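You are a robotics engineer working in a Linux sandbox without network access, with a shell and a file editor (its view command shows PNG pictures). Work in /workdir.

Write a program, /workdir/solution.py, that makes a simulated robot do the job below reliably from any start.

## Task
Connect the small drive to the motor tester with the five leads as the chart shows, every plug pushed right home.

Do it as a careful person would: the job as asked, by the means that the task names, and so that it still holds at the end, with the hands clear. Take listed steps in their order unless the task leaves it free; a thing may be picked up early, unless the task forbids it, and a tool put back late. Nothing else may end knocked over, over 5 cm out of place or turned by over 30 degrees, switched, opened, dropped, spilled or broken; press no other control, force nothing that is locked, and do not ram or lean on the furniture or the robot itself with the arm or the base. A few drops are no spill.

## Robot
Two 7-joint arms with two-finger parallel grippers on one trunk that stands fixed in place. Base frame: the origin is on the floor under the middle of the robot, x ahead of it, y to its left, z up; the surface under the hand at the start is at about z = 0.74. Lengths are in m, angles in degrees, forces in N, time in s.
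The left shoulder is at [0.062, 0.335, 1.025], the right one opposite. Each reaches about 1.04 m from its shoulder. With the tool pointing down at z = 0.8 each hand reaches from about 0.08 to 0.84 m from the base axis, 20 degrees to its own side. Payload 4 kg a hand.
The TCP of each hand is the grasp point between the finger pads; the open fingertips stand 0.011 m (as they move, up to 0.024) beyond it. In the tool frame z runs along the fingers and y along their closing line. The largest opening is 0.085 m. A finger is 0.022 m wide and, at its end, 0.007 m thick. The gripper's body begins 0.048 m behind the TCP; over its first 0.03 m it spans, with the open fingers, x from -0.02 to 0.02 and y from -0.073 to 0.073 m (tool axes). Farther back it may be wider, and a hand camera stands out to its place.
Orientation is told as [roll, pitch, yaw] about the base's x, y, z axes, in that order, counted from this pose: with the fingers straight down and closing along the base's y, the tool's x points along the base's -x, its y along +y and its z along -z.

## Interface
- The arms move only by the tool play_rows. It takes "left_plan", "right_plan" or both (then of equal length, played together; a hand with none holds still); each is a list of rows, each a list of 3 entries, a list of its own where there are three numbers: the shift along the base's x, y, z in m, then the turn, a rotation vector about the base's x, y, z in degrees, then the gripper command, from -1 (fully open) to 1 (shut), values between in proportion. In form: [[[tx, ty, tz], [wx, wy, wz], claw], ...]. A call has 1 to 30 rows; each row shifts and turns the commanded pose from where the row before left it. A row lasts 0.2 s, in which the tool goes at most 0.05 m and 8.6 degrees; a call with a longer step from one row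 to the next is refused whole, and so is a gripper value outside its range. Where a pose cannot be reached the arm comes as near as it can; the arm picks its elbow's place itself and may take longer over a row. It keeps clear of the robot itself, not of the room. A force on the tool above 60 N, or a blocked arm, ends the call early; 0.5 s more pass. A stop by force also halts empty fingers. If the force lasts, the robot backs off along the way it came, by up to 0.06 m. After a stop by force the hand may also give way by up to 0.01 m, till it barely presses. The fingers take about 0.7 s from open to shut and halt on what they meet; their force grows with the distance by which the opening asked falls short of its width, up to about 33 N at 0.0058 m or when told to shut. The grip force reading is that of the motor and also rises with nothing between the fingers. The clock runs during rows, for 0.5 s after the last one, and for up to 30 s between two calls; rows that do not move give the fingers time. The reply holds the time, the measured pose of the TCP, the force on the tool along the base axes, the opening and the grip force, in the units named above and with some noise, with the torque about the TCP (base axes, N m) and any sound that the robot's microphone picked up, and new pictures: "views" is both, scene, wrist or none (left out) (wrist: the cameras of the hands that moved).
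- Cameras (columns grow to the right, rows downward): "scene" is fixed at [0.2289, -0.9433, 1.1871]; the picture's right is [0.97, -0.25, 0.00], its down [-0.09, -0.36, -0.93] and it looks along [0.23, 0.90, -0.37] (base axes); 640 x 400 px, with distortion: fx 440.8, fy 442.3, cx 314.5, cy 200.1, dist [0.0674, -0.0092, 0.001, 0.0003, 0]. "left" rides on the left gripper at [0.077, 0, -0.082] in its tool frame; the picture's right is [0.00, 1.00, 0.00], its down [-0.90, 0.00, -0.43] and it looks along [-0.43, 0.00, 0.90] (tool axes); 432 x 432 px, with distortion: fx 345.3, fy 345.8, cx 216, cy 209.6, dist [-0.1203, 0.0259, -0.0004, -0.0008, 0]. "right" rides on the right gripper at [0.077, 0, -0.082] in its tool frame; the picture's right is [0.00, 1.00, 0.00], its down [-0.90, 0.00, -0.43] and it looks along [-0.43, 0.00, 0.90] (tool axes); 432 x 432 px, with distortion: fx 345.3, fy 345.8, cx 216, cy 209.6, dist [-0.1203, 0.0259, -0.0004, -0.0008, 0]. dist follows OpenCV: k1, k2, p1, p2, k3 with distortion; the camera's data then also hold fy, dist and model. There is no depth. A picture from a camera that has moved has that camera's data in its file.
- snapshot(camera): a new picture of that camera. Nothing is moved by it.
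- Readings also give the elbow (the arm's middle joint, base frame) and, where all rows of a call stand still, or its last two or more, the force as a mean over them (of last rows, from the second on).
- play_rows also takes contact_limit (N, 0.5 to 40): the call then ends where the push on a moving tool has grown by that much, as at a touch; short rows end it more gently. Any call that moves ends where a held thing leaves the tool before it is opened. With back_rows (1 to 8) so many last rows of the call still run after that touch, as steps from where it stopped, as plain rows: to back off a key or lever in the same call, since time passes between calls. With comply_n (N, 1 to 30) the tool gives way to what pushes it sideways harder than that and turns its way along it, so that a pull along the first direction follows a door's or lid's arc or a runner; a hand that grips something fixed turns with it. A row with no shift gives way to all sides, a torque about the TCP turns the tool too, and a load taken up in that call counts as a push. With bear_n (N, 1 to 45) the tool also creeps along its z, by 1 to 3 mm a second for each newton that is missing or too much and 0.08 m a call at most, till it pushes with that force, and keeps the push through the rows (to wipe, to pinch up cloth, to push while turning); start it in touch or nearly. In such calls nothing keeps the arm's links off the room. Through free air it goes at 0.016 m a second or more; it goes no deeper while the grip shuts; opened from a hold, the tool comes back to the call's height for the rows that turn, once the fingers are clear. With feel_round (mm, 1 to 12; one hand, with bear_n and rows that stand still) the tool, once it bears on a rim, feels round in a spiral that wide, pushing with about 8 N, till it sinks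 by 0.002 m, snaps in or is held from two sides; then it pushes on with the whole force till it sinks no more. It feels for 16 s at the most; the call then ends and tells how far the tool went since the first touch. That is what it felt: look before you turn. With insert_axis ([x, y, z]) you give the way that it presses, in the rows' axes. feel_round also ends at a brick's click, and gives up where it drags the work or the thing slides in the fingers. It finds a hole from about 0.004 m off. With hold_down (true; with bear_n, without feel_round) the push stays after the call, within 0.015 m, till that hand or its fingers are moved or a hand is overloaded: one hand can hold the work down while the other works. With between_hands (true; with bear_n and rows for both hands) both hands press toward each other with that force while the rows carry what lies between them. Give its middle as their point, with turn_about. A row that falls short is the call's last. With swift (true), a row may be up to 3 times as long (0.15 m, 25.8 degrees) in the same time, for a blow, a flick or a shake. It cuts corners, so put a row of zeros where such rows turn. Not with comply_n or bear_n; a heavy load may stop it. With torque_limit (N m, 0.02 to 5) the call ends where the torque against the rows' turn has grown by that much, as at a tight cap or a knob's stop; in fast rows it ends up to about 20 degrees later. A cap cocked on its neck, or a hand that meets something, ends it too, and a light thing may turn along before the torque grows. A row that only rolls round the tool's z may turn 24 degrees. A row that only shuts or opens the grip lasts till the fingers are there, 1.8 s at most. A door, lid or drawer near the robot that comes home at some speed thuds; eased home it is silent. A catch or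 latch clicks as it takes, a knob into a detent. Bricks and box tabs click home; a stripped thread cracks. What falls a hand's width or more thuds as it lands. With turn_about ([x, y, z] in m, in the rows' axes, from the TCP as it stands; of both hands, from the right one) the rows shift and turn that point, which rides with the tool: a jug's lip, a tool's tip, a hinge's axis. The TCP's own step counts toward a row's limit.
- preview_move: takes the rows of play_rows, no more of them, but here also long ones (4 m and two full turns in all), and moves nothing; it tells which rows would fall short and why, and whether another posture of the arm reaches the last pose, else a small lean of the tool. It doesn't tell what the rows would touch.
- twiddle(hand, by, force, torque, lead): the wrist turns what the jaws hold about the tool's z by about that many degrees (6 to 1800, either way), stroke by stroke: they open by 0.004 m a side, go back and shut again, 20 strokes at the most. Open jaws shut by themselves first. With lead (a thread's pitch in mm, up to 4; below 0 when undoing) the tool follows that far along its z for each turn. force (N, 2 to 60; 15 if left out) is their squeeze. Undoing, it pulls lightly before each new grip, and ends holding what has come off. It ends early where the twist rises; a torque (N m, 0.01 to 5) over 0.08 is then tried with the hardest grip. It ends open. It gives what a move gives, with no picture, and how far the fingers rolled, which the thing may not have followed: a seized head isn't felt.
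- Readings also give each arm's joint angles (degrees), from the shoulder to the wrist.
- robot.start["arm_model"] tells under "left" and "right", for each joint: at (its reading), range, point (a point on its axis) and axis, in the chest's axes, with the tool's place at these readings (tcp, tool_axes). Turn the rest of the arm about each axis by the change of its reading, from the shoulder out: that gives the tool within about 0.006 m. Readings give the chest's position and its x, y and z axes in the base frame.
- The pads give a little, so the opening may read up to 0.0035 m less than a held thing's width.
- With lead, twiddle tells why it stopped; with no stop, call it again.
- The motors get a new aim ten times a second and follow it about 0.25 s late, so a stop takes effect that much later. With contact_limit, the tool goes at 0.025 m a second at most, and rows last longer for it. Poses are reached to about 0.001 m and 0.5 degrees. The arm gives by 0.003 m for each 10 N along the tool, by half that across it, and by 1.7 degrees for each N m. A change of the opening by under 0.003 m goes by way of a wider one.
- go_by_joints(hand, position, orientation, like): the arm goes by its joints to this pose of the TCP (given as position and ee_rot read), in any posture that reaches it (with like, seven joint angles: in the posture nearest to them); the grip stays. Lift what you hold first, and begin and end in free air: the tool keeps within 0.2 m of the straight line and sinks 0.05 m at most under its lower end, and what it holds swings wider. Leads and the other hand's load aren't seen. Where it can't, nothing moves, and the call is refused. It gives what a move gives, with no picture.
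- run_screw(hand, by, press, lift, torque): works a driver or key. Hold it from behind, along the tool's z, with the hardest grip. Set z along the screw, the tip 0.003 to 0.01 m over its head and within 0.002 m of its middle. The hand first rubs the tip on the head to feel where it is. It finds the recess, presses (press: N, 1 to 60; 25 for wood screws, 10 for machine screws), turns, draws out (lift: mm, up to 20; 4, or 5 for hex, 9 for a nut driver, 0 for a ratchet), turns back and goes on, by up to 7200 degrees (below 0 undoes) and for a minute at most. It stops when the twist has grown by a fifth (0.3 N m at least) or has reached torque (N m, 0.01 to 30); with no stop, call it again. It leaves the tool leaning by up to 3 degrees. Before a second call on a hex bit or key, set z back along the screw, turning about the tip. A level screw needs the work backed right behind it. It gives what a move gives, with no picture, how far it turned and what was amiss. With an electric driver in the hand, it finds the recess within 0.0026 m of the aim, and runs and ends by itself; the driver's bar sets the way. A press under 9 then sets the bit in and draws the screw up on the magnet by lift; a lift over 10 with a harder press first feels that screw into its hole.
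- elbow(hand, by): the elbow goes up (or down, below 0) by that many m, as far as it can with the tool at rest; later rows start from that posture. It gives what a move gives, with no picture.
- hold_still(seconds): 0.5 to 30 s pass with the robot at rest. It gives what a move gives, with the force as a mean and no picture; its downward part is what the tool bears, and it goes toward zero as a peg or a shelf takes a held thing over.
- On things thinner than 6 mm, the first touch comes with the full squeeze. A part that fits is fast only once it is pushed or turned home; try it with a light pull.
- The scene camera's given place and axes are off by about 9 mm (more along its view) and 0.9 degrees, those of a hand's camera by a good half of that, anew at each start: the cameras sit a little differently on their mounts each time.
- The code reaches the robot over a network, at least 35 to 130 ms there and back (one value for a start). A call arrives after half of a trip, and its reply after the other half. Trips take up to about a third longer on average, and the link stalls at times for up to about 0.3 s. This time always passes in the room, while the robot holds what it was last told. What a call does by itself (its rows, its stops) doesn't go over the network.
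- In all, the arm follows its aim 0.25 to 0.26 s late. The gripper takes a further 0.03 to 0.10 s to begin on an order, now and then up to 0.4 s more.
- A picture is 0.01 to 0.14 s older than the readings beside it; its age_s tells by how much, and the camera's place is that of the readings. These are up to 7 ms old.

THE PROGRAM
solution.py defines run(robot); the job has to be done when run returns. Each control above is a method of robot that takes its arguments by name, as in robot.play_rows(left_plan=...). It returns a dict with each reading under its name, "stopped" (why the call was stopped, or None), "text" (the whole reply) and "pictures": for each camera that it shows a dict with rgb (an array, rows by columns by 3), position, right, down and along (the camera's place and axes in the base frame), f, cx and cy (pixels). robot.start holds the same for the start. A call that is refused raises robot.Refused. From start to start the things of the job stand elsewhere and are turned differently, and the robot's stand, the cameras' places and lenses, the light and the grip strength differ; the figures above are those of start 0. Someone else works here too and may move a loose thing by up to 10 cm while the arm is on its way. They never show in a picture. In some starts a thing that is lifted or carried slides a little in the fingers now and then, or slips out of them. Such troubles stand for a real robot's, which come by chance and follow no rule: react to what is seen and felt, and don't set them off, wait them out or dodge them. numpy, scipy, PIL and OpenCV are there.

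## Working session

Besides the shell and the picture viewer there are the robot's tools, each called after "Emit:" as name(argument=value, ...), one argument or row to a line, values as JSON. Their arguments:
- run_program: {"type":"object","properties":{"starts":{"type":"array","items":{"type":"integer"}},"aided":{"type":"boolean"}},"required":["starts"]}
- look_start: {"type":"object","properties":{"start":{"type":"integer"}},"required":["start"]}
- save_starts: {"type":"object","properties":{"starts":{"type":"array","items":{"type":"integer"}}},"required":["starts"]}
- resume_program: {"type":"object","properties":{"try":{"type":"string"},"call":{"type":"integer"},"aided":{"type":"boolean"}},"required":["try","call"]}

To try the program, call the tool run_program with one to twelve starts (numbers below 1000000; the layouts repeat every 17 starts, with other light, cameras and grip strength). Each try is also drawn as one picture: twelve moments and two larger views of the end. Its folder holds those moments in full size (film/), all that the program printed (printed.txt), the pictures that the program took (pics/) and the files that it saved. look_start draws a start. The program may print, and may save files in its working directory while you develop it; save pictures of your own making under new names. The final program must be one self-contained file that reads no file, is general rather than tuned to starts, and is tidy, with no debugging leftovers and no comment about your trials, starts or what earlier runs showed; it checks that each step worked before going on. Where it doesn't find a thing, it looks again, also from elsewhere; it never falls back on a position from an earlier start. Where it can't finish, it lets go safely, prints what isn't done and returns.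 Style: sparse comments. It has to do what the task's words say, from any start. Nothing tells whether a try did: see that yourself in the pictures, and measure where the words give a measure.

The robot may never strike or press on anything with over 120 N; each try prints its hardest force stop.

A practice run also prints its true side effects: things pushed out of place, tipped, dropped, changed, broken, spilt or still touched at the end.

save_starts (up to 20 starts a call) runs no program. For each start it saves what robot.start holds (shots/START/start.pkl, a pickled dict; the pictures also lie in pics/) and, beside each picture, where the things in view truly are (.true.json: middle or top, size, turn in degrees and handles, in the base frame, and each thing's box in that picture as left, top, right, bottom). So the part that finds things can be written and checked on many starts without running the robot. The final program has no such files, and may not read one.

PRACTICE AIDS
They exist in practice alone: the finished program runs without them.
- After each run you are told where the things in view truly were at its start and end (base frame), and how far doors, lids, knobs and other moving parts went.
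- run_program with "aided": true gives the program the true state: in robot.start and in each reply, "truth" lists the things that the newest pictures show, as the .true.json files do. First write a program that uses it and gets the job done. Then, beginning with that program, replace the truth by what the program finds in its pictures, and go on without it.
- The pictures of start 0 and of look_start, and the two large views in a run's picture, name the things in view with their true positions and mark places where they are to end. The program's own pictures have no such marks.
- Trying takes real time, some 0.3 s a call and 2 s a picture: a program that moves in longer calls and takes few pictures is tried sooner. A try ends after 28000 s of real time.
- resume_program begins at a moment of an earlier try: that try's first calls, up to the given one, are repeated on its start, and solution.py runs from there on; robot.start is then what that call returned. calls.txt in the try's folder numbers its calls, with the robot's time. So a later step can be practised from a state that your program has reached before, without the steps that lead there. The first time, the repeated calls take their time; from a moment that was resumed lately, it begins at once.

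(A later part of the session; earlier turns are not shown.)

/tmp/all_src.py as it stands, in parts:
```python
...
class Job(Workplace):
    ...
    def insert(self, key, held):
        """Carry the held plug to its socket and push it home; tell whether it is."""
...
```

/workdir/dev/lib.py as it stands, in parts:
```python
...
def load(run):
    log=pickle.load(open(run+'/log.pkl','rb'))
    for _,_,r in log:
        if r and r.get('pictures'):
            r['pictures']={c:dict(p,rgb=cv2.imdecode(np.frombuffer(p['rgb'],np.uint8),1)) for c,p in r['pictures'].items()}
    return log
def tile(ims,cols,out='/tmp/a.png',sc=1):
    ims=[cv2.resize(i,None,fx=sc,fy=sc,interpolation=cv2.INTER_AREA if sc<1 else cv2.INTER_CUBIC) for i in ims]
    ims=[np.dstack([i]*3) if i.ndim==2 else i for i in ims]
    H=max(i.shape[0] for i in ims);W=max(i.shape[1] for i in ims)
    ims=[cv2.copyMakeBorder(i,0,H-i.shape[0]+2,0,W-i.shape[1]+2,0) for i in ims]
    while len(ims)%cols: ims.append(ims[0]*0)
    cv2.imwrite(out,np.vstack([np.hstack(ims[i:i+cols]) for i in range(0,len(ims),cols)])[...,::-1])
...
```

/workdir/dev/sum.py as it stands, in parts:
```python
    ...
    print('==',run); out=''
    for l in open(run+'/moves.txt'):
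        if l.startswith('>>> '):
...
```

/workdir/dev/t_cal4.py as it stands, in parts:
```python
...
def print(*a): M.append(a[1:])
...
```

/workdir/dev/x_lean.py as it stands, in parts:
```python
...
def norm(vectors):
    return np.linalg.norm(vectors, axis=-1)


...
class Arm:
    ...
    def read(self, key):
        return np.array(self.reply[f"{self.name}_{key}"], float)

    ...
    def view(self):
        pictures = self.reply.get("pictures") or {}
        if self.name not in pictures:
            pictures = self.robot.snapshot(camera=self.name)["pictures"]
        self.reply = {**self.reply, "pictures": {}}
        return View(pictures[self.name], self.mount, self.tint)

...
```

```bash
cd /workdir && python3 - <<'EOF'
import re,glob,sys,numpy as np
sys.path.insert(0,'dev')
from lib import *
R=[]
for run in sorted(glob.glob('runs/01[034]*')):
    for part in open(run+'/moves.txt').read().split('SURVEY'):
        if 'way_in' in part and 'inject' not in part:
            rows=[(eval(f),float(w)) for f,w in re.findall(r'(\[[-0-9., ]+\]) (0\.\d+) \[',part.split('way_in')[1])]
            g=[x for x in rows if x[1]<0.0205][:3]
            if len(g)==3 and g[1][1]>0.01: R.append((np.linalg.norm(g[1][0]).round(1),np.linalg.norm(g[2][0]).round(1),g[0][1],g[1][1],"next ('white'" in part,run[5:],part.split()[0]))
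print(len(R))
for k in (0,1): print([tuple(map(str,r)) for r in sorted(R,key=lambda r:-r[k])[:8]])
for w in (0,1): print(np.percentile([r[2:4] for r in R if r[4]==w and (not w or r[2]>0.016)],[0,5,50,95,99,100],axis=0).T)
log=load('runs/014_start91')
snaps=[i for i,(n,k,r) in enumerate(log) if n=='snapshot' and k['camera']=='left']
tile([log[i][2]['pictures']['left']['rgb'][:260,90:350] for i in (218,219)]+[log[i][2]['pictures']['left']['rgb'][::-1,::-1][150:280,220:350].repeat(2,0).repeat(2,1) for i in (236,snaps[16],snaps[-1])],3,sc=1.7)
EOF
```

```text
Traceback (most recent call last):
  File "<stdin>", line 8, in <module>
  File "<string>", line 1
    [ 0.0044  0.     -0.0192]
      ^^^^^^^^^^^^^^^^^^^^^^
SyntaxError: invalid syntax. Perhaps you forgot a comma?
```

View /tmp/a.png

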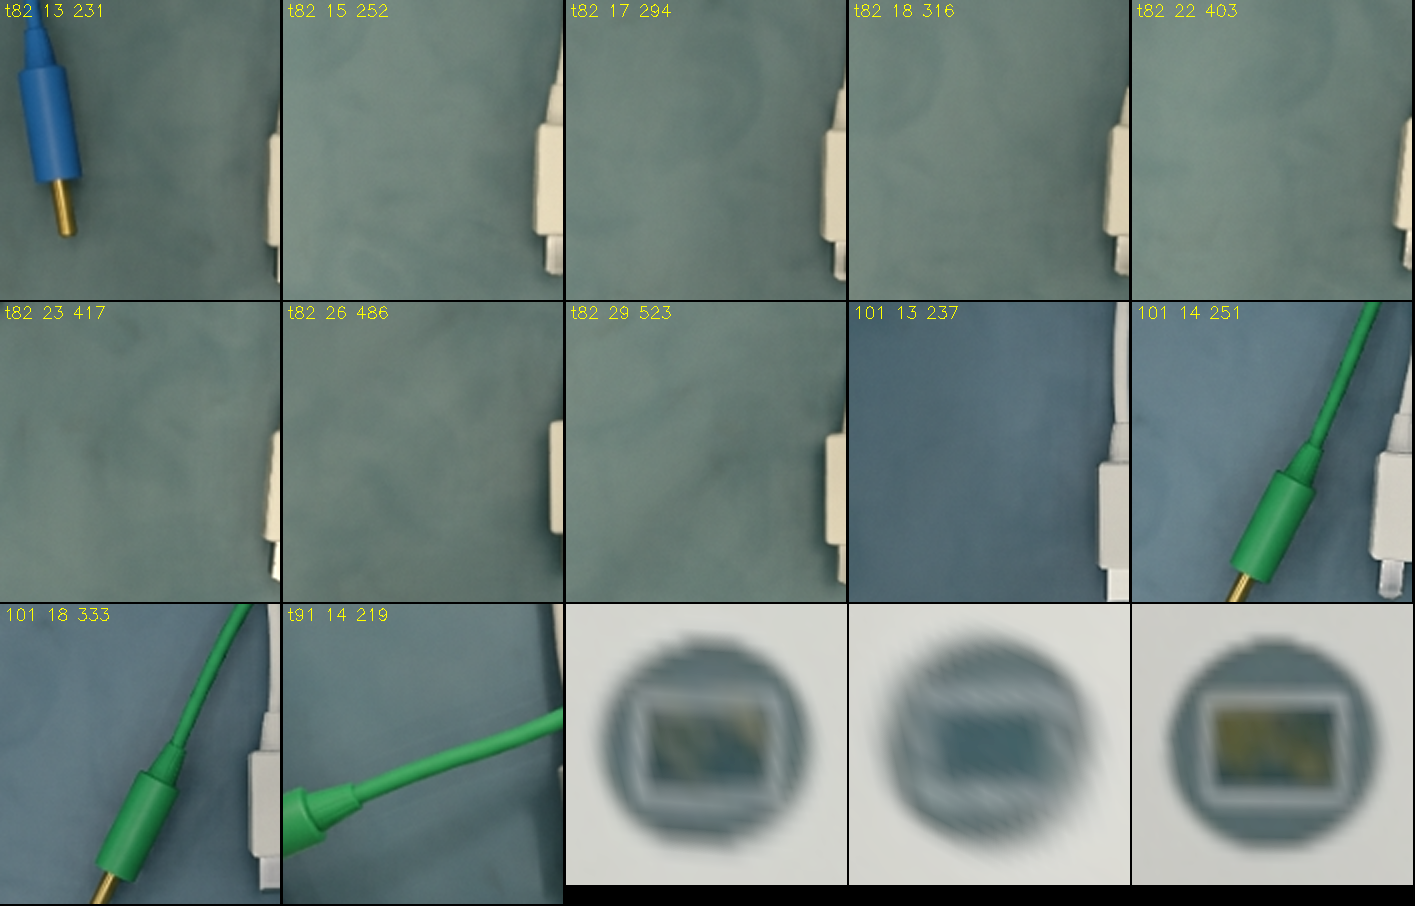

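```bash
cd /workdir && wc -l src/*.py && cat src/a_base.py src/e_place.py
```

```text
  233 src/a_base.py
  114 src/b_panel.py
   86 src/c_chart.py
  230 src/d_plug.py
  188 src/e_place.py
  425 src/f_job.py
 1276 total
"""Wire the drive to the motor tester with the five leads, as the chart shows.

Lengths are in m and angles in degrees. A hand's frame has x ahead, y to the
left and z up when its fingers point down; a plug's x runs towards its tip.
"""
import itertools
from collections import Counter, namedtuple

import cv2
import numpy as np
from scipy.ndimage import median_filter
from scipy.optimize import least_squares
from scipy.spatial.transform import Rotation

UP = np.array([0.0, 0.0, 1.0])
BENCH_Z = 0.74

FINGERTIP = 0.0245
FULL_OPENING = 0.085
WRIST_GIVE = 0.0004
CAMERA = np.array([-0.077, 0.0, 0.082])
CAMERA_TILT = 25.6

SOCKET_PITCH = 0.045
SOCKET_HEIGHT = 0.057
SOCKET_RADIUS = 0.0107

PLUG_RADIUS = 0.0075
PLUG_FACE = 0.017
PLUG_TAIL = 0.029
CABLE = 0.005
LEAD_LENGTH = 0.5
GRIP_BACK = 0.004
TRAVEL_HEIGHT = 0.14

# Log ratios red/green and blue/green, against a neutral surface.
HUES = {"red": (1.1, -0.06), "yellow": (0.2, -0.85), "green": (-0.9, -0.4), "blue": (-0.76, 0.5)}
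COLOURS = [*HUES, "white"]
BOXES = ["tester", "drive"]


class Stuck(Exception):
    """The job cannot go on."""


def turn(roll=0.0, pitch=0.0, yaw=0.0):
    return Rotation.from_euler("xyz", [roll, pitch, yaw], degrees=True).as_matrix()


def heading(yaw):
    yaw = np.radians(yaw)
    return np.stack([np.cos(yaw), np.sin(yaw), np.zeros_like(yaw)], -1)


def wrap(angle):
    return (angle + 180) % 360 - 180


def norm(vectors):
    return np.linalg.norm(vectors, axis=-1)


def within(points, others, distance):
    offsets = np.reshape(points, (-1, 1, 3)) - np.reshape(others, (-1, 3))
    return np.any(norm(offsets) < distance)


def lattice(xs, ys, zs):
    return np.stack(np.meshgrid(xs, ys, zs, indexing="ij"), -1).squeeze()


def span(half, step):
    count = round(half / step)
    return np.arange(-count, count + 1) * step


def look_up(image, pixels):
    """Bilinear samples of an image at pixels of any shape; 0 outside it."""
    flat = pixels.reshape(-1, 2).astype(np.float32)
    rows = np.pad(flat, ((0, -len(flat) % 1024), (0, 0))).reshape(-1, 1024, 2)
    values = cv2.remap(image, rows, None, cv2.INTER_LINEAR)
    values = values.reshape(-1, *image.shape[2:])[:len(flat)]
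    return values.reshape(pixels.shape[:-1] + image.shape[2:])


class View:
    """A hand camera's picture, corrected for how the camera sits on its mount."""

    def __init__(self, picture, mount, tint=0.0):
        axes = Rotation.from_matrix(np.transpose([picture[k] for k in ("right", "down", "along")]))
        self.picture, self.tint = picture, tint
        self.rgb = np.ascontiguousarray(picture["rgb"])
        self.eye = picture["position"] + axes.apply(mount[:3])
        self.axes = (axes * Rotation.from_rotvec(mount[3:])).as_matrix()

    def grey(self):
        return cv2.cvtColor(self.rgb, cv2.COLOR_RGB2GRAY).astype(np.float32)

    def tones(self):
        """Per pixel: the two log colour ratios and the log brightness."""
        red, green, blue = np.moveaxis(np.log(self.rgb + np.float32(8)), -1, 0)
        return (np.dstack([red - green, blue - green, green]) - self.tint).astype(np.float32)

    def project(self, points):
        lens = self.picture
        k1, k2, p1, p2, k3 = lens["dist"]
        local = (points - self.eye) @ self.axes
        depth = np.maximum(local[..., 2], 1e-3)
        x, y = np.clip(local[..., 0] / depth, -3, 3), np.clip(local[..., 1] / depth, -3, 3)
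        r2 = x * x + y * y
        gain = 1 + r2 * (k1 + r2 * (k2 + r2 * k3))
        u = x * gain + 2 * p1 * x * y + p2 * (r2 + 2 * x * x)
        v = y * gain + 2 * p2 * x * y + p1 * (r2 + 2 * y * y)
        return np.stack([u * lens["f"] + lens["cx"], v * lens["fy"] + lens["cy"]], -1)

    def contains(self, pixels):
        """Whether the pixels lie in the picture and clear of the open fingers."""
        lens = self.picture
        rays = (pixels - [lens["cx"], lens["cy"]]) / lens["f"]
        fingers = (rays[..., 1] > 0.09) & (np.abs(rays[..., 0]) > 0.3 + 0.2 * rays[..., 1])
        return ((pixels > 1) & (pixels < np.array(self.rgb.shape[1::-1]) - 2)).all(-1) & ~fingers


class Arm:
    """One arm. Its poses are (position, pitch, yaw) of the TCP."""

    ELBOW_OUT = np.array([-25, 25, -65, 88, 22, 85, 140])

    def __init__(self, robot, name):
        self.robot, self.name = robot, name
        self.side = 1 if name == "left" else -1
        self.reply = robot.start
        self.yaw = self.read("ee_rot")[2]
        self.opening = FULL_OPENING
        self.mount = np.zeros(6)
        self.tint = 0.0
        model = robot.start["arm_model"][name]
        _, shoulder, _, elbow, _, wrist, _ = np.array(model["point"])
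        self.shoulder = robot.start["chest position"] + shoulder
        self.hand_length = norm(model["tcp"] - wrist)
        upper, fore = norm(elbow - shoulder), norm(wrist - elbow)
        bends = np.radians([model["range"][3][1] - 1, 20])
        self.reach = np.sqrt(upper ** 2 + fore ** 2 + 2 * upper * fore * np.cos(bends))

    def read(self, key):
        return np.array(self.reply[f"{self.name}_{key}"], float)

    @property
    def position(self):
        return self.read("position")

    @property
    def frame(self):
        return turn(*self.read("ee_rot"))

    def reaches(self, position, pitch, yaw):
        wrist = position + self.hand_length * turn(0, pitch, yaw)[:, 2]
        distance = norm(wrist - self.shoulder)
        return (distance > self.reach[0]) & (distance < self.reach[1])

    def wound(self, yaw, position):
        """The same heading, counted the way round that the wrist can turn there."""
        x, y, _ = position - self.shoulder
        middle = np.degrees(np.arctan2(y, x)) + self.side * 155
        return middle + wrap(yaw - middle)

    def play(self, steps, opening=None, rest=0, look=False, **options):
        if opening is not None:
            self.opening = opening
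        claw = 1 - 2 * self.opening / FULL_OPENING
        steps = steps + [(np.zeros(3), np.zeros(3))] * (rest or 2 * look)
        rows = [[shift.tolist(), spin.tolist(), claw] for shift, spin in steps]
        while rows:
            plan, rows = rows[:30], rows[30:]
            if look and not rows:
                options["views"] = "wrist"
            self.reply = self.robot.play_rows(**{f"{self.name}_plan": plan}, **options)
            if self.reply["stopped"] or "out of reach" in self.reply["text"]:
                break
        self.yaw += wrap(self.read("ee_rot")[2] - self.yaw)
        return not rows and not self.reply["stopped"]

    def move(self, *poses, step=0.04, **options):
        """Go through the poses in straight lines; tell whether the last was reached."""
        position, angles = self.position, np.append(self.read("ee_rot")[:2], self.yaw)
        steps = []
        for goal, pitch, yaw in poses:
            change = np.array([0, pitch, yaw]) - angles
            count = int(max(norm(goal - position) / step, np.abs(change).sum() / 8.4)) + 1
            frames = Rotation.from_euler(
                "xyz", np.linspace(angles, angles + change, count + 1), degrees=True)
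            spins = (frames[1:] * frames[:-1].inv()).as_rotvec(degrees=True)
            steps += [((goal - position) / count, spin) for spin in spins]
            position, angles = goal, angles + change
        self.yaw = (self.yaw + angles[2]) / 2
        done = self.play(steps, **options)
        askew = np.abs(wrap(self.read("ee_rot") - angles)).max()
        return done and norm(self.position - position) < 0.008 and askew < 3

    def shift(self, by, step=0.02, **options):
        count = int(norm(by) / step) + 1
        return self.play([(by / count, np.zeros(3))] * count, **options)

    def grip(self, opening, **options):
        self.play([], opening, rest=2, **options)
        return self.read("width")

    def view(self):
        pictures = self.reply.get("pictures") or {}
        if self.name not in pictures:
            pictures = self.robot.snapshot(camera=self.name)["pictures"]
        self.reply = {**self.reply, "pictures": {}}
        return View(pictures[self.name], self.mount, self.tint)

    def look_at(self, target, distance, pitch, yaw, above=0.0):
        """Take a picture with the target so many degrees from its middle towards the fingers."""
        ray = turn(0, -CAMERA_TILT - above, 0) @ -UP
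        position = target - turn(0, pitch, yaw) @ (CAMERA + distance * ray)
        self.move((position, pitch, yaw), opening=FULL_OPENING, rest=4, look=True)
        return self.view()

    def relax(self):
        """Bring the elbow up and out again where the posture has drifted."""
        if np.abs(self.read("joint angles") - self.ELBOW_OUT)[:5].max() < 50:
            return
        try:
            self.reply = self.robot.go_by_joints(
                hand=self.name, position=self.position.tolist(),
                orientation=self.read("ee_rot").tolist(), like=self.ELBOW_OUT.tolist())
        except self.robot.Refused:
            pass


def hand_outline(opening):
    """Points on the surface of the fingers, the gripper's body and its camera."""
    half = opening / 2
    levels = [-FINGERTIP, 0.0, 0.014, 0.027, 0.048, 0.07, 0.078, 0.12]
    widths = [half + 0.007, half + 0.014, half + 0.016, half + 0.033, 0.058, 0.069, 0.069, 0.06]
    depths = [0.011, 0.011, 0.014, 0.02, 0.02, 0.02, 0.038, 0.038]
    heights = np.arange(-FINGERTIP, 0.12, 0.008)
    sizes = [np.interp(heights, levels, depths), np.interp(heights, levels, widths), heights]
    body = lattice([-1, 1], span(1, 0.5), 1).reshape(-1, 1, 3) * np.transpose(sizes)
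    camera = CAMERA + lattice(*[[-0.028, 0.028]] * 3)
    return np.vstack([body.reshape(-1, 3), camera.reshape(-1, 3)])


class Workplace:
    """What is known of the bench, the two boxes and the plugs that sit in them.

    A plug's key is (colour, end). End 0 goes to the left box by the left arm, end 1 to the
    right box by the right arm.
    """

    KEYS = list(itertools.product(COLOURS, (0, 1)))

    def __init__(self, robot):
        self.arms = [Arm(robot, "left"), Arm(robot, "right")]
        self.panels, self.wiring, self.edge = [], None, None
        self.seated = set()

    @property
    def origin(self):
        """The point of the bench midway between the two panels."""
        return (self.panels[0].centre + self.panels[1].centre) / 2 - SOCKET_HEIGHT * UP

    def above(self, point, height):
        return np.append(point[:2], self.origin[2] + height)

    def unseated(self):
        return [key for key in self.KEYS if key not in self.seated]

    def socket(self, colour, end):
        return self.panels[end].sockets[self.wiring[end][colour]]

    def in_socket(self, key, gap):
        panel = self.panels[key[1]]
        centre = self.socket(*key) - (PLUG_FACE + gap) * panel.frame[:, 0]
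        return Plug(key[0], centre, 0.0, panel.yaw)

    def gap(self, key, views):
        """How far a plug is seen to stand out of its socket; infinite if it is not there."""
        for gap, droop in [(0, 0.7), (0.011, 3)]:
            plug, share = fit_plug(self.in_socket(key, gap), views,
                                   (0.004, 0.0007, 0.0007, droop, 1), with_pin=False)
            if share > 0.75:
                return -self.in_socket(key, 0).local(plug.centre)[0]
        return np.inf

    def loop(self, colour):
        """Where a lead will hang once both its plugs are in: about half an ellipse."""
        axis = self.panels[0].frame[:, 0]
        left, right = (self.socket(colour, end) - (PLUG_FACE + PLUG_TAIL) * axis for end in (0, 1))
        depth = np.sqrt(max(0.192 * LEAD_LENGTH ** 2 - norm(left - right) ** 2 / 4, 0))
        axes = [(left - right) / 2, -depth * axis, UP]
        return (left + right) / 2 + heading(np.arange(0.0, 181, 3)) @ axes

    def is_open(self, points, margin=0.004):
        """Whether the points lie on the free part of the bench."""
        free = self.panels[0].local(points)[..., 0] > margin - self.edge
        for panel in self.panels:
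            x, y, _ = np.moveaxis(panel.local(points), -1, 0)
            free &= (x < 0.003 - margin) | ((np.abs(y) > 0.155 + margin) & (x < 0.12))
        return free

    def clearance(self, position, pitch, yaw, opening, seated=None):
        """The gap between a hand and the boxes with the plugs that sit in them."""
        hand, gap = position + hand_outline(opening) @ turn(0, pitch, yaw).T, np.inf
        for end, panel in enumerate(self.panels):
            blocks = [([0, -0.127, -0.1], [0.3, 0.127, 0.047]),
                      ([0, -0.147, -0.1], [0.3, 0.147, -0.043])]
            for colour in COLOURS:
                if (colour, end) in (self.seated if seated is None else seated):
                    socket = panel.local(self.socket(colour, end))
                    blocks.append((socket - [0.052, 0.009, 0.008], socket + [0, 0.009, 0.008]))
            local, (low, high) = panel.local(hand)[:, None], np.swapaxes(blocks, 0, 1)
            gap = min(gap, norm(local - np.clip(local, low, high)).min())
        return gap

    def grasp_pose(self, plug, lowest=0.0):
        """The hand's pose round a plug, with the fingertips no lower than so far over the bench."""
        pitch = max(plug.pitch - np.clip(plug.pitch, 0, 15), -30)
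        frame = turn(0, pitch, plug.yaw)
        tips = plug.at([-GRIP_BACK, 0, 0]) - 0.007 * frame[:, 2]
        tips[2] = max(tips[2], self.origin[2] + lowest + 0.011 * abs(frame[2, 0]))
        return tips + FINGERTIP * frame[:, 2], pitch, plug.yaw

    def can_grasp(self, plug, end, seated=None, margin=0.004):
        position, pitch, yaw = self.grasp_pose(plug)
        inward = position - (margin - 0.004) * heading(0.0)
        return (self.arms[end].reaches(inward, pitch, yaw)
                and self.clearance(position, pitch, yaw, plug.width + 0.006, seated) > margin)

    def press_pose(self, arm, point):
        """A pose in which the shut fingertips rest on the cable at this point, if there is one."""
        stances = [(0, 0, 0), (-8, 0, 0), (-10, 0, 0.004), (-10, 0, 0.008), (10, 0, 0),
                   (16, 0, 0.003), (22, 0, 0.005), (0, 45, 0), (0, 90, 0)]
        for pitch, swing, back in stances:
            yaw = self.panels[0].yaw + arm.side * swing
            lever = turn(0, pitch, yaw) @ [-back, 0, FINGERTIP]
            pose = self.above(point, CABLE) + lever, pitch, yaw
            if arm.reaches(*pose) and self.clearance(*pose, 0) > 0.003:
                return pose
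        return None


class Tow:
    """Plans how to pull a plug into the open, with the shut fingers pressed on its cable."""

    def __init__(self, place, bench, key, loose):
        self.place, self.bench, self.plug, self.end = place, bench, loose[key], key[1]
        self.path = bench.trace(self.plug)
        self.others = bench.others(self.plug.colour)
        self.busy = cv2.GaussianBlur(self.others, (0, 0), 12)
        connected = sum(bench.lead(c) * ({(c, 0), (c, 1)} <= place.seated) for c in COLOURS)
        self.connected = cv2.dilate(connected, np.ones((15, 15)))
        self.neighbours = [plug.at([x, 0, 0]) for other, plug in loose.items() if other != key
                           for x in span(0.024, 0.012)]
        self.overhung = [place.above(place.socket(*other), PLUG_RADIUS) - [x, 0, 0]
                         for other in place.seated for x in (0.05, 0.08, 0.11)]

    def plan(self, tries):
        """The best pose to press in and the shift from there; more varied after more tries."""
        rng, options = np.random.default_rng(tries), []
        for index in range(3, len(self.path), 2):
            pose = self.place.press_pose(self.place.arms[self.end], self.path[index])
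            if pose is None or within(self.path[index], self.neighbours, 0.022):
                continue
            base = self.press_cost(index, pose[2]) + 0.4 * tries * rng.random()
            for way, length in itertools.product(span(180, 15)[1:], (0.04, 0.07, 0.1, 0.13, 0.16)):
                shift = length * heading(way)
                result = self.towed(index, shift)
                if self.is_possible(index, pose, shift, result):
                    cost = base + self.pull_cost(index, shift, result) + 0.2 * tries * rng.random()
                    options.append((cost, pose, shift))
            if len(options) > 700:
                break
        if options: print("drag", (self.plug.colour, self.end), self.plug.centre, "cost", (b := min(options, key=lambda o: o[0]))[0], *b[1], b[2]) #DBG
        return min(options, key=lambda option: option[0])[1:] if options else None

    def towed(self, index, shift):
        """Where the plug comes to lie when this point of its cable is shifted."""
        chain = np.vstack([self.path[index::-4], self.plug.centre])
        links = norm(np.diff(chain, axis=0))
        for _ in range(8):
            chain[0] += shift / 8
            for i, link in enumerate(links):
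                offset = chain[i + 1] - chain[i]
                chain[i + 1] = chain[i] + offset * link / max(link, norm(offset))
        x, y, _ = chain[-1] - chain[-2]
        return self.plug._replace(centre=chain[-1], yaw=np.degrees(np.arctan2(y, x)))

    def is_possible(self, index, pose, shift, result):
        place, (position, pitch, yaw) = self.place, pose
        goal, partner = self.path[index] + shift, (self.plug.colour, 1 - self.end)
        taut = norm(goal - place.socket(*partner)) > LEAD_LENGTH - 0.005 * index
        return (norm(result.centre - self.plug.centre) >= 0.02
                and not (taut and partner in place.seated)
                and place.is_open(np.array([goal, result.centre]), 0.04).all()
                and place.arms[self.end].reaches(position + shift, pitch, yaw)
                and all(place.clearance(position + part * shift, pitch, yaw, 0) >= 0.003
                        for part in (0.15, 0.4, 0.7, 1)))

    def press_cost(self, index, yaw):
        sole = lattice(span(0.013, 0.001), span(0.009, 0.001), 0) @ turn(yaw=yaw).T
        own, others = (self.bench.under(layer, self.path[index] + sole).mean()
                       for layer in (self.bench.lead(self.plug.colour), self.others))
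        return 0.05 * index + 8 * others + 2 * (own < 0.08)

    def pull_cost(self, index, shift, result):
        place, bench = self.place, self.bench
        track = np.linspace(self.path[index], self.path[index] + shift, 30)
        return (norm(shift) * (8 + 150 * bench.under(self.busy, track).mean())
                + 2 * within(track, self.neighbours, 0.025)
                + 3 * within(track, self.overhung, 0.04)
                + 4 * np.maximum.accumulate(bench.under(self.connected, track)).mean()
                + 3 * bench.under(self.busy, result.centre)
                + 2 * within(result.centre, self.neighbours, 0.035)
                + 5 * (not place.can_grasp(result, self.end, margin=0.014))
                + 0.3 * (not place.can_grasp(result, self.end, place.KEYS, margin=0.01)))
```

```bash
cd /workdir && cat src/f_job.py
```

```text
class Job(Workplace):
    """Looks, connects or frees one plug, and looks again, till all are seen to be home."""

    def __init__(self, robot):
        super().__init__(robot)
        self.last_seen = {}
        self.misses, self.drags, self.pushes = Counter(), Counter(), Counter()

    def work(self):
        self.find_boxes()
        self.study()
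        for _ in range(36):
            if not self.unseated():
                if all([self.check_panel(end) for end in (0, 1)]):
                    return
                continue
            bench, loose = self.survey()
            if loose:
                self.next_step(bench, loose)
            elif self.unseated():
                raise Stuck("a plug was not found")
        raise Stuck("too many attempts failed")

    def withdraw(self):
        """Set down what a hand still holds, and bring both clear."""
        if not self.panels:
            return
        for arm in self.arms:
            if arm.opening == 0 and arm.read("width") > 0.002:
                spot = self.origin + [-0.15, arm.side * 0.2, FINGERTIP + 0.002]
                self.put_down(arm, (spot, 0, arm.yaw))
            self.rise(arm)
            self.rest(arm)

    def rest(self, arm, ahead=0.0, outward=0.0, down=0.0, look=False):
        """Bring a hand to its place high over its own half of the bench."""
        place = self.origin + [ahead - 0.19, arm.side * (0.24 + outward), 0.41 - down]
        if norm(arm.position - place) > 0.01:
            arm.move((place, 3, arm.side * 3), opening=FULL_OPENING, step=0.049, rest=3 * look)
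            arm.relax()

    def rise(self, arm):
        height = self.origin[2] + TRAVEL_HEIGHT - arm.position[2]
        if height > 0.005:
            arm.shift(height * UP, 0.025)

    def make_room(self, end, point):
        other = self.arms[1 - end]
        short = 0.3 - other.side * (other.position[1] - point[1])
        if short > 0.02:
            other.shift(np.array([0, other.side * short, 0]), 0.045)

    def find_boxes(self):
        for arm in self.arms:
            arm.move((np.array([0.42, arm.side * 0.26, 1.1]), 0, arm.side * 10))
        found = []
        for x, y, pitch in [(0.6, 0.17, -12), (0.7, 0.3, -25), (0.5, 0.22, -15), (0.75, 0.16, -25)]:
            for arm in self.arms:
                arm.relax()
                found += find_panels(arm.look_at(np.array([x, arm.side * y, 0.8]), 0.45, pitch, 0))
            panels = [panel for _, panel in sorted(found, key=lambda item: -item[0])]
            apart = [panel for panel in panels if norm(panel.centre - panels[0].centre) > 0.24]
            if apart:
                self.panels = sorted([panels[0], apart[0]], key=lambda panel: -panel.centre[1])
                return
        raise Stuck("the tester and the drive were not found")

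    def study(self):
        """Measure both panels and read from the chart which lead goes where."""
        for attempt in range(3):
            for end, arm in enumerate(self.arms):
                self.rest(self.arms[1 - end])
                self.panels[end] = calibrate(arm, self.panels[end])
            for aside, distance, pitch in [(0, 0.48, -33), (0.05, 0.54, -40), (-0.07, 0.54, -40)]:
                target = self.origin + self.panels[1].frame @ [0.28, aside * (1 + attempt), 0.21]
                view = self.arms[1].look_at(target, distance, pitch, self.panels[1].yaw + 5, -6)
                self.wiring = read_chart(view, self.panels)
                if self.wiring:
                    return
        raise Stuck("the chart could not be read")

    def survey(self):
        """Map the bench, from further places while a plug is missing.

        Give the first map and the loose plugs by their keys.
        """
        maps, sights = [], {colour: [] for colour in COLOURS}
        middle = self.origin + [-0.15, 0, PLUG_RADIUS]
        for shift in [(0, 0, 0), (0.1, 0.1, 0.06), (0.08, -0.08, 0.08), (-0.04, 0.12, 0.05)]:
            for arm in self.arms:
                self.rest(arm, *shift, look=True)
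            views = [arm.view() for arm in self.arms]
            if not maps:
                self.edge = self.edge or front_edge(views, self.origin, self.panels[0].yaw)
                self.review_sockets(views)
            maps.append(Bench(views, middle, 0.56, 1.4, self.is_open))
            loose = {}
            for colour in dict(self.unseated()):
                sights[colour] += maps[-1].find_plugs(colour)
                loose.update(self.name_ends(colour, sights[colour], 1.15 - 0.1 * len(maps)))
            SURVEY(self, maps[-1], loose) #DBG
            if len(loose) == len(self.unseated()):
                break
        self.last_seen.update(loose)
        return maps[0], {k: plug for k, plug in self.last_seen.items() if k not in self.seated}

    def review_sockets(self, views):
        """Look more closely at a panel that does not look as it was left."""
        for end, view in enumerate(views):
            gaps = {(colour, end): self.gap((colour, end), [view]) for colour in COLOURS}
            if any(gap > 0.003 if k in self.seated else gap < np.inf for k, gap in gaps.items()):
                self.check_panel(end)

    def name_ends(self, colour, sights, least):
        """Tell which of a lead's loose ends the clearest sightings are."""
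        ends = [end for end in (0, 1) if (colour, end) not in self.seated]
        taken = [(self.socket(colour, end), 0.03) for end in (0, 1) if end not in ends]
        plugs = []
        for score, plug in sorted(sights, key=lambda sight: -sight[0]):
            if score > least and all(norm((plug.centre - spot)[:2]) > size for spot, size in taken):
                plugs.append(plug)
                taken.append((plug.centre, 0.04))
        plugs = sorted(plugs[:len(ends)], key=lambda plug: -plug.centre[1])
        if len(plugs) == 1 and len(ends) == 2:
            ends = [int(plugs[0].centre[1] < self.origin[1])]
        return {(colour, end): plug for end, plug in zip(ends, plugs)}

    def next_step(self, bench, loose):
        """Free a plug that no hand gets at, or else connect the next one."""
        def hemmed_in(key):
            return any(plug.hems_in(loose[key]) for other, plug in loose.items() if other != key)

        def pull(key):
            partner = loose.get((key[0], 1 - key[1]), loose[key])
            return norm(partner.centre - self.socket(*key))

        ready = {key: plug for key, plug in loose.items() if self.can_grasp(plug, key[1])}
        walled = [key for key in loose if key not in ready and (self.drags[key] < 3 or not ready)]
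        if walled:
            key = min(walled, key=lambda key: loose[key].centre[0] + 0.03 * self.drags[key])
        else:
            colour = self.next_lead(bench, ready)
            key = min((key for key in ready if key[0] == colour),
                      key=lambda key: pull(key) + hemmed_in(key) + 0.2 * self.misses[key])
        print("next", key, loose[key].centre, loose[key].yaw) #DBG
        del self.last_seen[key]
        if walled or self.misses[key] >= 3 or (hemmed_in(key) and self.drags[key] % 3 < 2):
            self.drag(bench, key, loose)
        else:
            self.connect(key, loose[key])

    def next_lead(self, bench, loose):
        """The first lead of the order in which they are least in each other's way."""
        costs = Counter()
        colours = [colour for colour in COLOURS if (colour, 0) in loose or (colour, 1) in loose]
        for colour, (key, plug) in itertools.product(colours, loose.items()):
            if colour != plug.colour:
                now, later = self.hindrance(bench, loose, colour, key)
                trouble = 0.3 * self.misses[key] + 0.5 * max(self.drags[key] - 3, 0)
                begun = (plug.colour, 1 - key[1]) in self.seated
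                urgency = 0.5 * begun + 0.2 * (plug.centre - self.origin)[0]
                costs[plug.colour, colour] += now + trouble
                costs[colour, plug.colour] += later + urgency
        order = min(itertools.permutations(colours),
                    key=lambda order: sum(costs[pair] for pair in itertools.combinations(order, 2)))
        print("order", order, round(sum(costs[pair] for pair in itertools.combinations(order, 2)), 2)) #DBG
        return order[0]

    def hindrance(self, bench, loose, colour, key):
        """How much a lead is in the way of taking another's plug: now, and once connected."""
        plug, lead = loose[key], bench.lead(colour)
        now = 0.3 * (bench.taken(lead, plug.at(plug.FLANKS)) > 0.01)
        now += 2 * (bench.taken(lead, plug.at(plug.TOP)) > 0.05)
        now += 0.7 * (bench.taken(lead, bench.trace(plug)[:40]) > 0)
        now += 5 * any(other.colour == colour and other.hems_in(plug) for other in loose.values())
        gap = norm((self.loop(colour) - plug.centre)[:, :2]).min()
        barred = not self.can_grasp(plug, key[1], {(colour, 0), (colour, 1)})
        return now, 2 * np.exp(-(gap / 0.035) ** 2) + 4 * barred

    def drag(self, bench, key, loose):
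        arm, plan = self.arms[key[1]], Tow(self, bench, key, loose).plan(self.drags[key])
        self.drags[key] += 1
        self.misses[key] = 0
        if plan is None:
            return
        (position, pitch, yaw), shift = plan
        self.make_room(key[1], position)
        over = position + turn(0, min(pitch, 0), yaw) @ [0, 0, TRAVEL_HEIGHT - FINGERTIP]
        if arm.move((over, pitch, yaw), opening=0.0):
            arm.move((position + 0.025 * UP, pitch, yaw), step=0.025)
            arm.move((position - 0.004 * UP, pitch, yaw), step=0.003, contact_limit=2.5)
            down = arm.position[2] < position[2] + 0.008
            if down and not arm.shift(shift, 0.008, bear_n=4, contact_limit=7):
                arm.shift(-0.01 * shift / norm(shift))
        self.rise(arm)

    def connect(self, key, plug):
        taken = self.pick(key[1], plug)
        if taken and self.insert(key, taken[1]):
            self.seated.add(key)
            self.drags.clear()
            return
        self.misses[key] += 1
        if taken:
            self.put_down(self.arms[key[1]], taken[0])

    def inspect(self, arm, plug):
        """Look down on a plug from two places; give it with their maps, or None if it is gone."""
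        yaw = arm.wound(plug.yaw, plug.centre)
        views = [arm.look_at(plug.at([-GRIP_BACK, aside, 0]), 0.23, 12, yaw, 12 - CAMERA_TILT)
                 for aside in (0.03, -0.03)]
        maps = [Bench([view], plug.centre, 0.22, 0.22, self.is_open) for view in views]
        sights = []
        for bench in maps:
            sights += [(score, found) for score, found in bench.find_plugs(plug.colour)
                       if score > 0.5 and norm(found.centre - plug.centre) < 0.045][:1]
        if not sights:
            print("inspect: nothing") #DBG
            return None
        guesses = [found for _, found in sorted(sights, key=lambda sight: -sight[0])]
        if len(sights) == 2:
            eyes = np.array([view.eye for view in views])
            spots = np.array([found.centre for _, found in sights])
            base = eyes[0] - eyes[1]
            part = base @ base / (base @ (base - spots[0] + spots[1]))
            guesses[1] = guesses[0]._replace(centre=np.mean(eyes + part * (spots - eyes), 0))
        guesses += [guess._replace(yaw=guess.yaw + 180) for guess in guesses]
        fits = [fit_plug(guess, views, (0.004, 0.002, 0.003, 4, 3)) for guess in guesses]
        found, share = max(fits, key=lambda fit: fit[1] + 0.02 * (fit is fits[0]))
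        print("inspect", np.round([s for s, _ in sights], 2), np.round([f[1] for f in fits], 2), CMP(found)) #DBG
        if found.centre[2] < plug.centre[2] + 0.002 and abs(found.pitch) < 5:
            found = found._replace(centre=self.above(found.centre, PLUG_RADIUS), pitch=0.0)
        return (found, maps) if share > 0.65 else None

    def way_in(self, end, plug, maps):
        """Where the hand comes down and where it grips; None if it cannot get at the plug.

        A cable across the plug is pushed back off it, and the fingertips stay over one beside it.
        """
        def taken(zone):
            return min(bench.taken(bench.others(plug.colour), plug.at(zone)) for bench in maps)

        pose = self.grasp_pose(plug, CABLE if taken(plug.FLANKS) > 0.01 else 0.001)
        print("way_in", taken(plug.FLANKS), taken(plug.TOP)) #DBG
        if not self.can_grasp(plug, end, margin=0.002):
            return None
        if taken(plug.TOP) < 0.05:
            return pose[0], pose
        for ahead in np.outer(np.arange(0.015, 0.07, 0.01), [1, 0, 0]):
            shift = turn(yaw=plug.yaw) @ ahead
            if (taken(plug.JAWS + ahead) < 0.02
                    and self.can_grasp(plug._replace(centre=plug.centre + shift), end)):
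                print("ahead", ahead[0]) #DBG
                return pose[0] + shift, pose
        return None

    def pick(self, end, plug):
        """Lift a plug by its body; give the pose it was taken in and its place in the hand."""
        arm = self.arms[end]
        self.make_room(end, plug.centre)
        seen = self.inspect(arm, plug)
        if seen is None:
            return None
        plug, way = seen[0], self.way_in(end, *seen)
        if way is None:
            self.misses[plug.colour, end] += 2
            return None
        landing, (position, pitch, yaw) = way
        yaw = arm.wound(yaw, position)
        if not arm.move((self.above(landing, TRAVEL_HEIGHT), pitch, yaw),
                        opening=plug.width + 0.006, rest=3):
            return None
        arm.move((landing + 0.03 * UP, pitch, yaw), step=0.03)
        arm.move((landing + 0.018 * UP, pitch, yaw), contact_limit=5)
        arm.move((landing, pitch, yaw), (position, pitch, yaw), step=0.004, contact_limit=5)
        if 0.0007 < (high := arm.position[2] - position[2]) < 0.004:
            arm.shift(-high * UP)
        held = Plug(plug.colour, (plug.centre - arm.position) @ arm.frame * [1, 0, 1],
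                    plug.pitch - pitch, 0.0)
        x, _, z = held.at([-GRIP_BACK, 0, 0])
        if abs(x) > 0.006 or z < 0.0008 - FINGERTIP:
            self.misses[plug.colour, end] += 1
        elif plug.is_gripped(arm.grip(0.0)):
            self.rise(arm)
            if plug.is_gripped(arm.read("width")):
                return (position, pitch, yaw), held
        print("pick failed", x, z + FINGERTIP, arm.read("width"), arm.position[2]) #DBG
        self.let_go(arm)
        return None

    def let_go(self, arm):
        """Open in two steps while still low, so that nothing rides up between the fingers."""
        arm.grip(0.026)
        arm.shift(0.025 * UP)
        arm.grip(0.06)
        self.rise(arm)

    def put_down(self, arm, pose):
        position, pitch, yaw = pose
        self.rise(arm)
        if arm.read("width") > 0.002:
            arm.move((self.above(position, TRAVEL_HEIGHT), pitch, yaw),
                     (position + 0.04 * UP, pitch, yaw), step=0.025)
            arm.move(pose, contact_limit=3)
            self.let_go(arm)

    def aim(self, key, held, gap):
        """The hand's pose that sets the held plug's tip so far before its socket."""
        panel, pitch = self.panels[key[1]], np.clip(-held.pitch, -25, 4)
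        tip = turn(0, pitch, panel.yaw) @ held.at([PLUG_FACE + held.pin, 0, 0])
        return self.socket(*key) - gap * panel.frame[:, 0] - tip, pitch, panel.yaw

    def depth(self, end, held):
        arm = self.arms[end]
        tip = arm.position + arm.frame @ held.at([PLUG_FACE + held.pin, 0, 0])
        return self.panels[end].local(tip)[0]

    def check_hold(self, arm, held):
        """Where the plug sits in the fingers now; None if it is gone or badly held."""
        _, pitch, yaw = arm.read("ee_rot")
        centre, view = arm.position + arm.frame @ held.centre, arm.view()
        expected = Plug(held.colour, centre, pitch + held.pitch, yaw)
        seen, share = fit_plug(expected, [view], (0.004, 0.0004, 0.003, 5, 0.7))
        print("hold", share, "was", held.centre, held.pitch, CMP(expected), "now", CMP(seen)) #DBG
        ends = lattice([-PLUG_FACE, PLUG_FACE + held.pin], 0, 0)
        slid = np.abs(view.project(seen.at(ends)) - view.project(expected.at(ends)))[:, 1].max()
        print("slid px", round(slid, 1)) #DBG
        if slid < 8:
            seen = seen._replace(centre=(seen.centre + expected.centre) / 2,
                                 pitch=(seen.pitch + expected.pitch) / 2)
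        held = Plug(held.colour, (seen.centre - arm.position) @ arm.frame, seen.pitch - pitch, 0.0)
        usable = -8 < held.pitch < 27 and held.centre[0] > -0.002
        return held if usable and share > 0.55 and held.is_gripped(arm.read("width")) else None

    def insert(self, key, held):
        """Carry the held plug to its socket and push it home; tell whether it is."""
        end = key[1]
        arm, axis = self.arms[end], self.panels[end].frame[:, 0]
        pose = self.aim(key, held, 0.022)
        if not arm.move((self.above(pose[0], TRAVEL_HEIGHT), *pose[1:]), pose, step=0.025):
            return False
        for attempt in range(3):
            arm.move(self.aim(key, held, 0.008), contact_limit=4, rest=3, look=True)
            held = self.check_hold(arm, held)
            if held is None:
                break
            arm.move(self.aim(key, held, 0.004), contact_limit=4)
            arm.move(self.aim(key, held, -0.008), step=0.003, contact_limit=6)
            print("depth", self.depth(end, held)) #DBG
            if self.depth(end, held) < 0.004:
                arm.play([], rest=2, bear_n=10, feel_round=4 + 2 * attempt,
                         insert_axis=axis.tolist())
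                print("depth", self.depth(end, held)) #DBG
            if self.depth(end, held) > 0.004 and self.push_home(end, held):
                return True
            for _ in range(3):
                if self.depth(end, held) > -0.004:
                    arm.shift(-axis * (self.depth(end, held) + 0.01), 0.005)
        arm.shift(-0.02 * axis, 0.01)
        return False

    def push_home(self, end, held):
        """Push till the plug goes no further, and let go if that is all the way."""
        arm, axis = self.arms[end], self.panels[end].frame[:, 0]
        for force in (22, 23):
            arm.shift(axis * (held.pin - self.depth(end, held) + 0.02), 0.003, contact_limit=force)
            snapped = "snap" in arm.reply["text"]
            for _ in range(3):
                arm.shift(0.002 * axis, rest=3)
                push = -arm.read("contact_force") @ axis
                print("press", -push) #DBG
                if push > 7:
                    break
            short = held.pin - self.depth(end, held)
            print("short", short) #DBG
            if short < (0.0035 if snapped else 0.0015):
                arm.shift(-push * WRIST_GIVE * axis)
                arm.grip(held.width + 0.009)
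                arm.shift(0.02 * UP, 0.01)
                self.rise(arm)
                return True
        return False

    def check_panel(self, end):
        """See that each plug of a panel is right home; tell whether all were."""
        arm, panel, good = self.arms[end], self.panels[end], True
        self.rest(self.arms[1 - end])
        views = [arm.look_at(panel.at([-0.02, aside, 0]), 0.25, 0, panel.yaw, -6)
                 for aside in (0.02, -0.02)]
        for key in itertools.product(COLOURS, [end]):
            gap = self.gap(key, views)
            print("check", key, gap) #DBG
            if gap < 0.001 + 0.0005 * self.pushes[key]:
                self.seated.add(key)
            elif gap < np.inf or key in self.seated:
                good = False
                self.seated.discard(key)
                self.pushes[key] = min(self.pushes[key] + 1, 2)
                if self.push_again(end, self.in_socket(key, gap if gap < np.inf else 0)):
                    self.seated.add(key)
        self.rest(arm)
        return good

    def push_again(self, end, plug):
        """Take hold of a plug in its socket and push it home; tell whether it was there."""
        arm, held = self.arms[end], Plug(plug.colour, np.array([GRIP_BACK, 0, -0.018]), 0.0, 0.0)
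        position, opening = plug.centre - turn(yaw=plug.yaw) @ held.centre, plug.width + 0.009
        arm.move((self.above(position, TRAVEL_HEIGHT), 0, plug.yaw), opening=opening, rest=2)
        there = arm.move((position, 0, plug.yaw), contact_limit=5) and plug.is_gripped(arm.grip(0))
        if not (there and self.push_home(end, held)):
            arm.grip(opening)
            self.rise(arm)
        return there


def run(robot):
    job = Job(robot)
    try:
        job.work()
        print("All five leads are connected as the chart shows, and every plug is home.")
    except (Stuck, robot.Refused) as trouble:
        left = ", ".join(f"{colour} at the {BOXES[end]}" for colour, end in job.unseated())
        print(f"Not finished: {trouble}. Not plugged in: {left or 'none, but not all seen home'}.")
    finally:
        job.withdraw()
```

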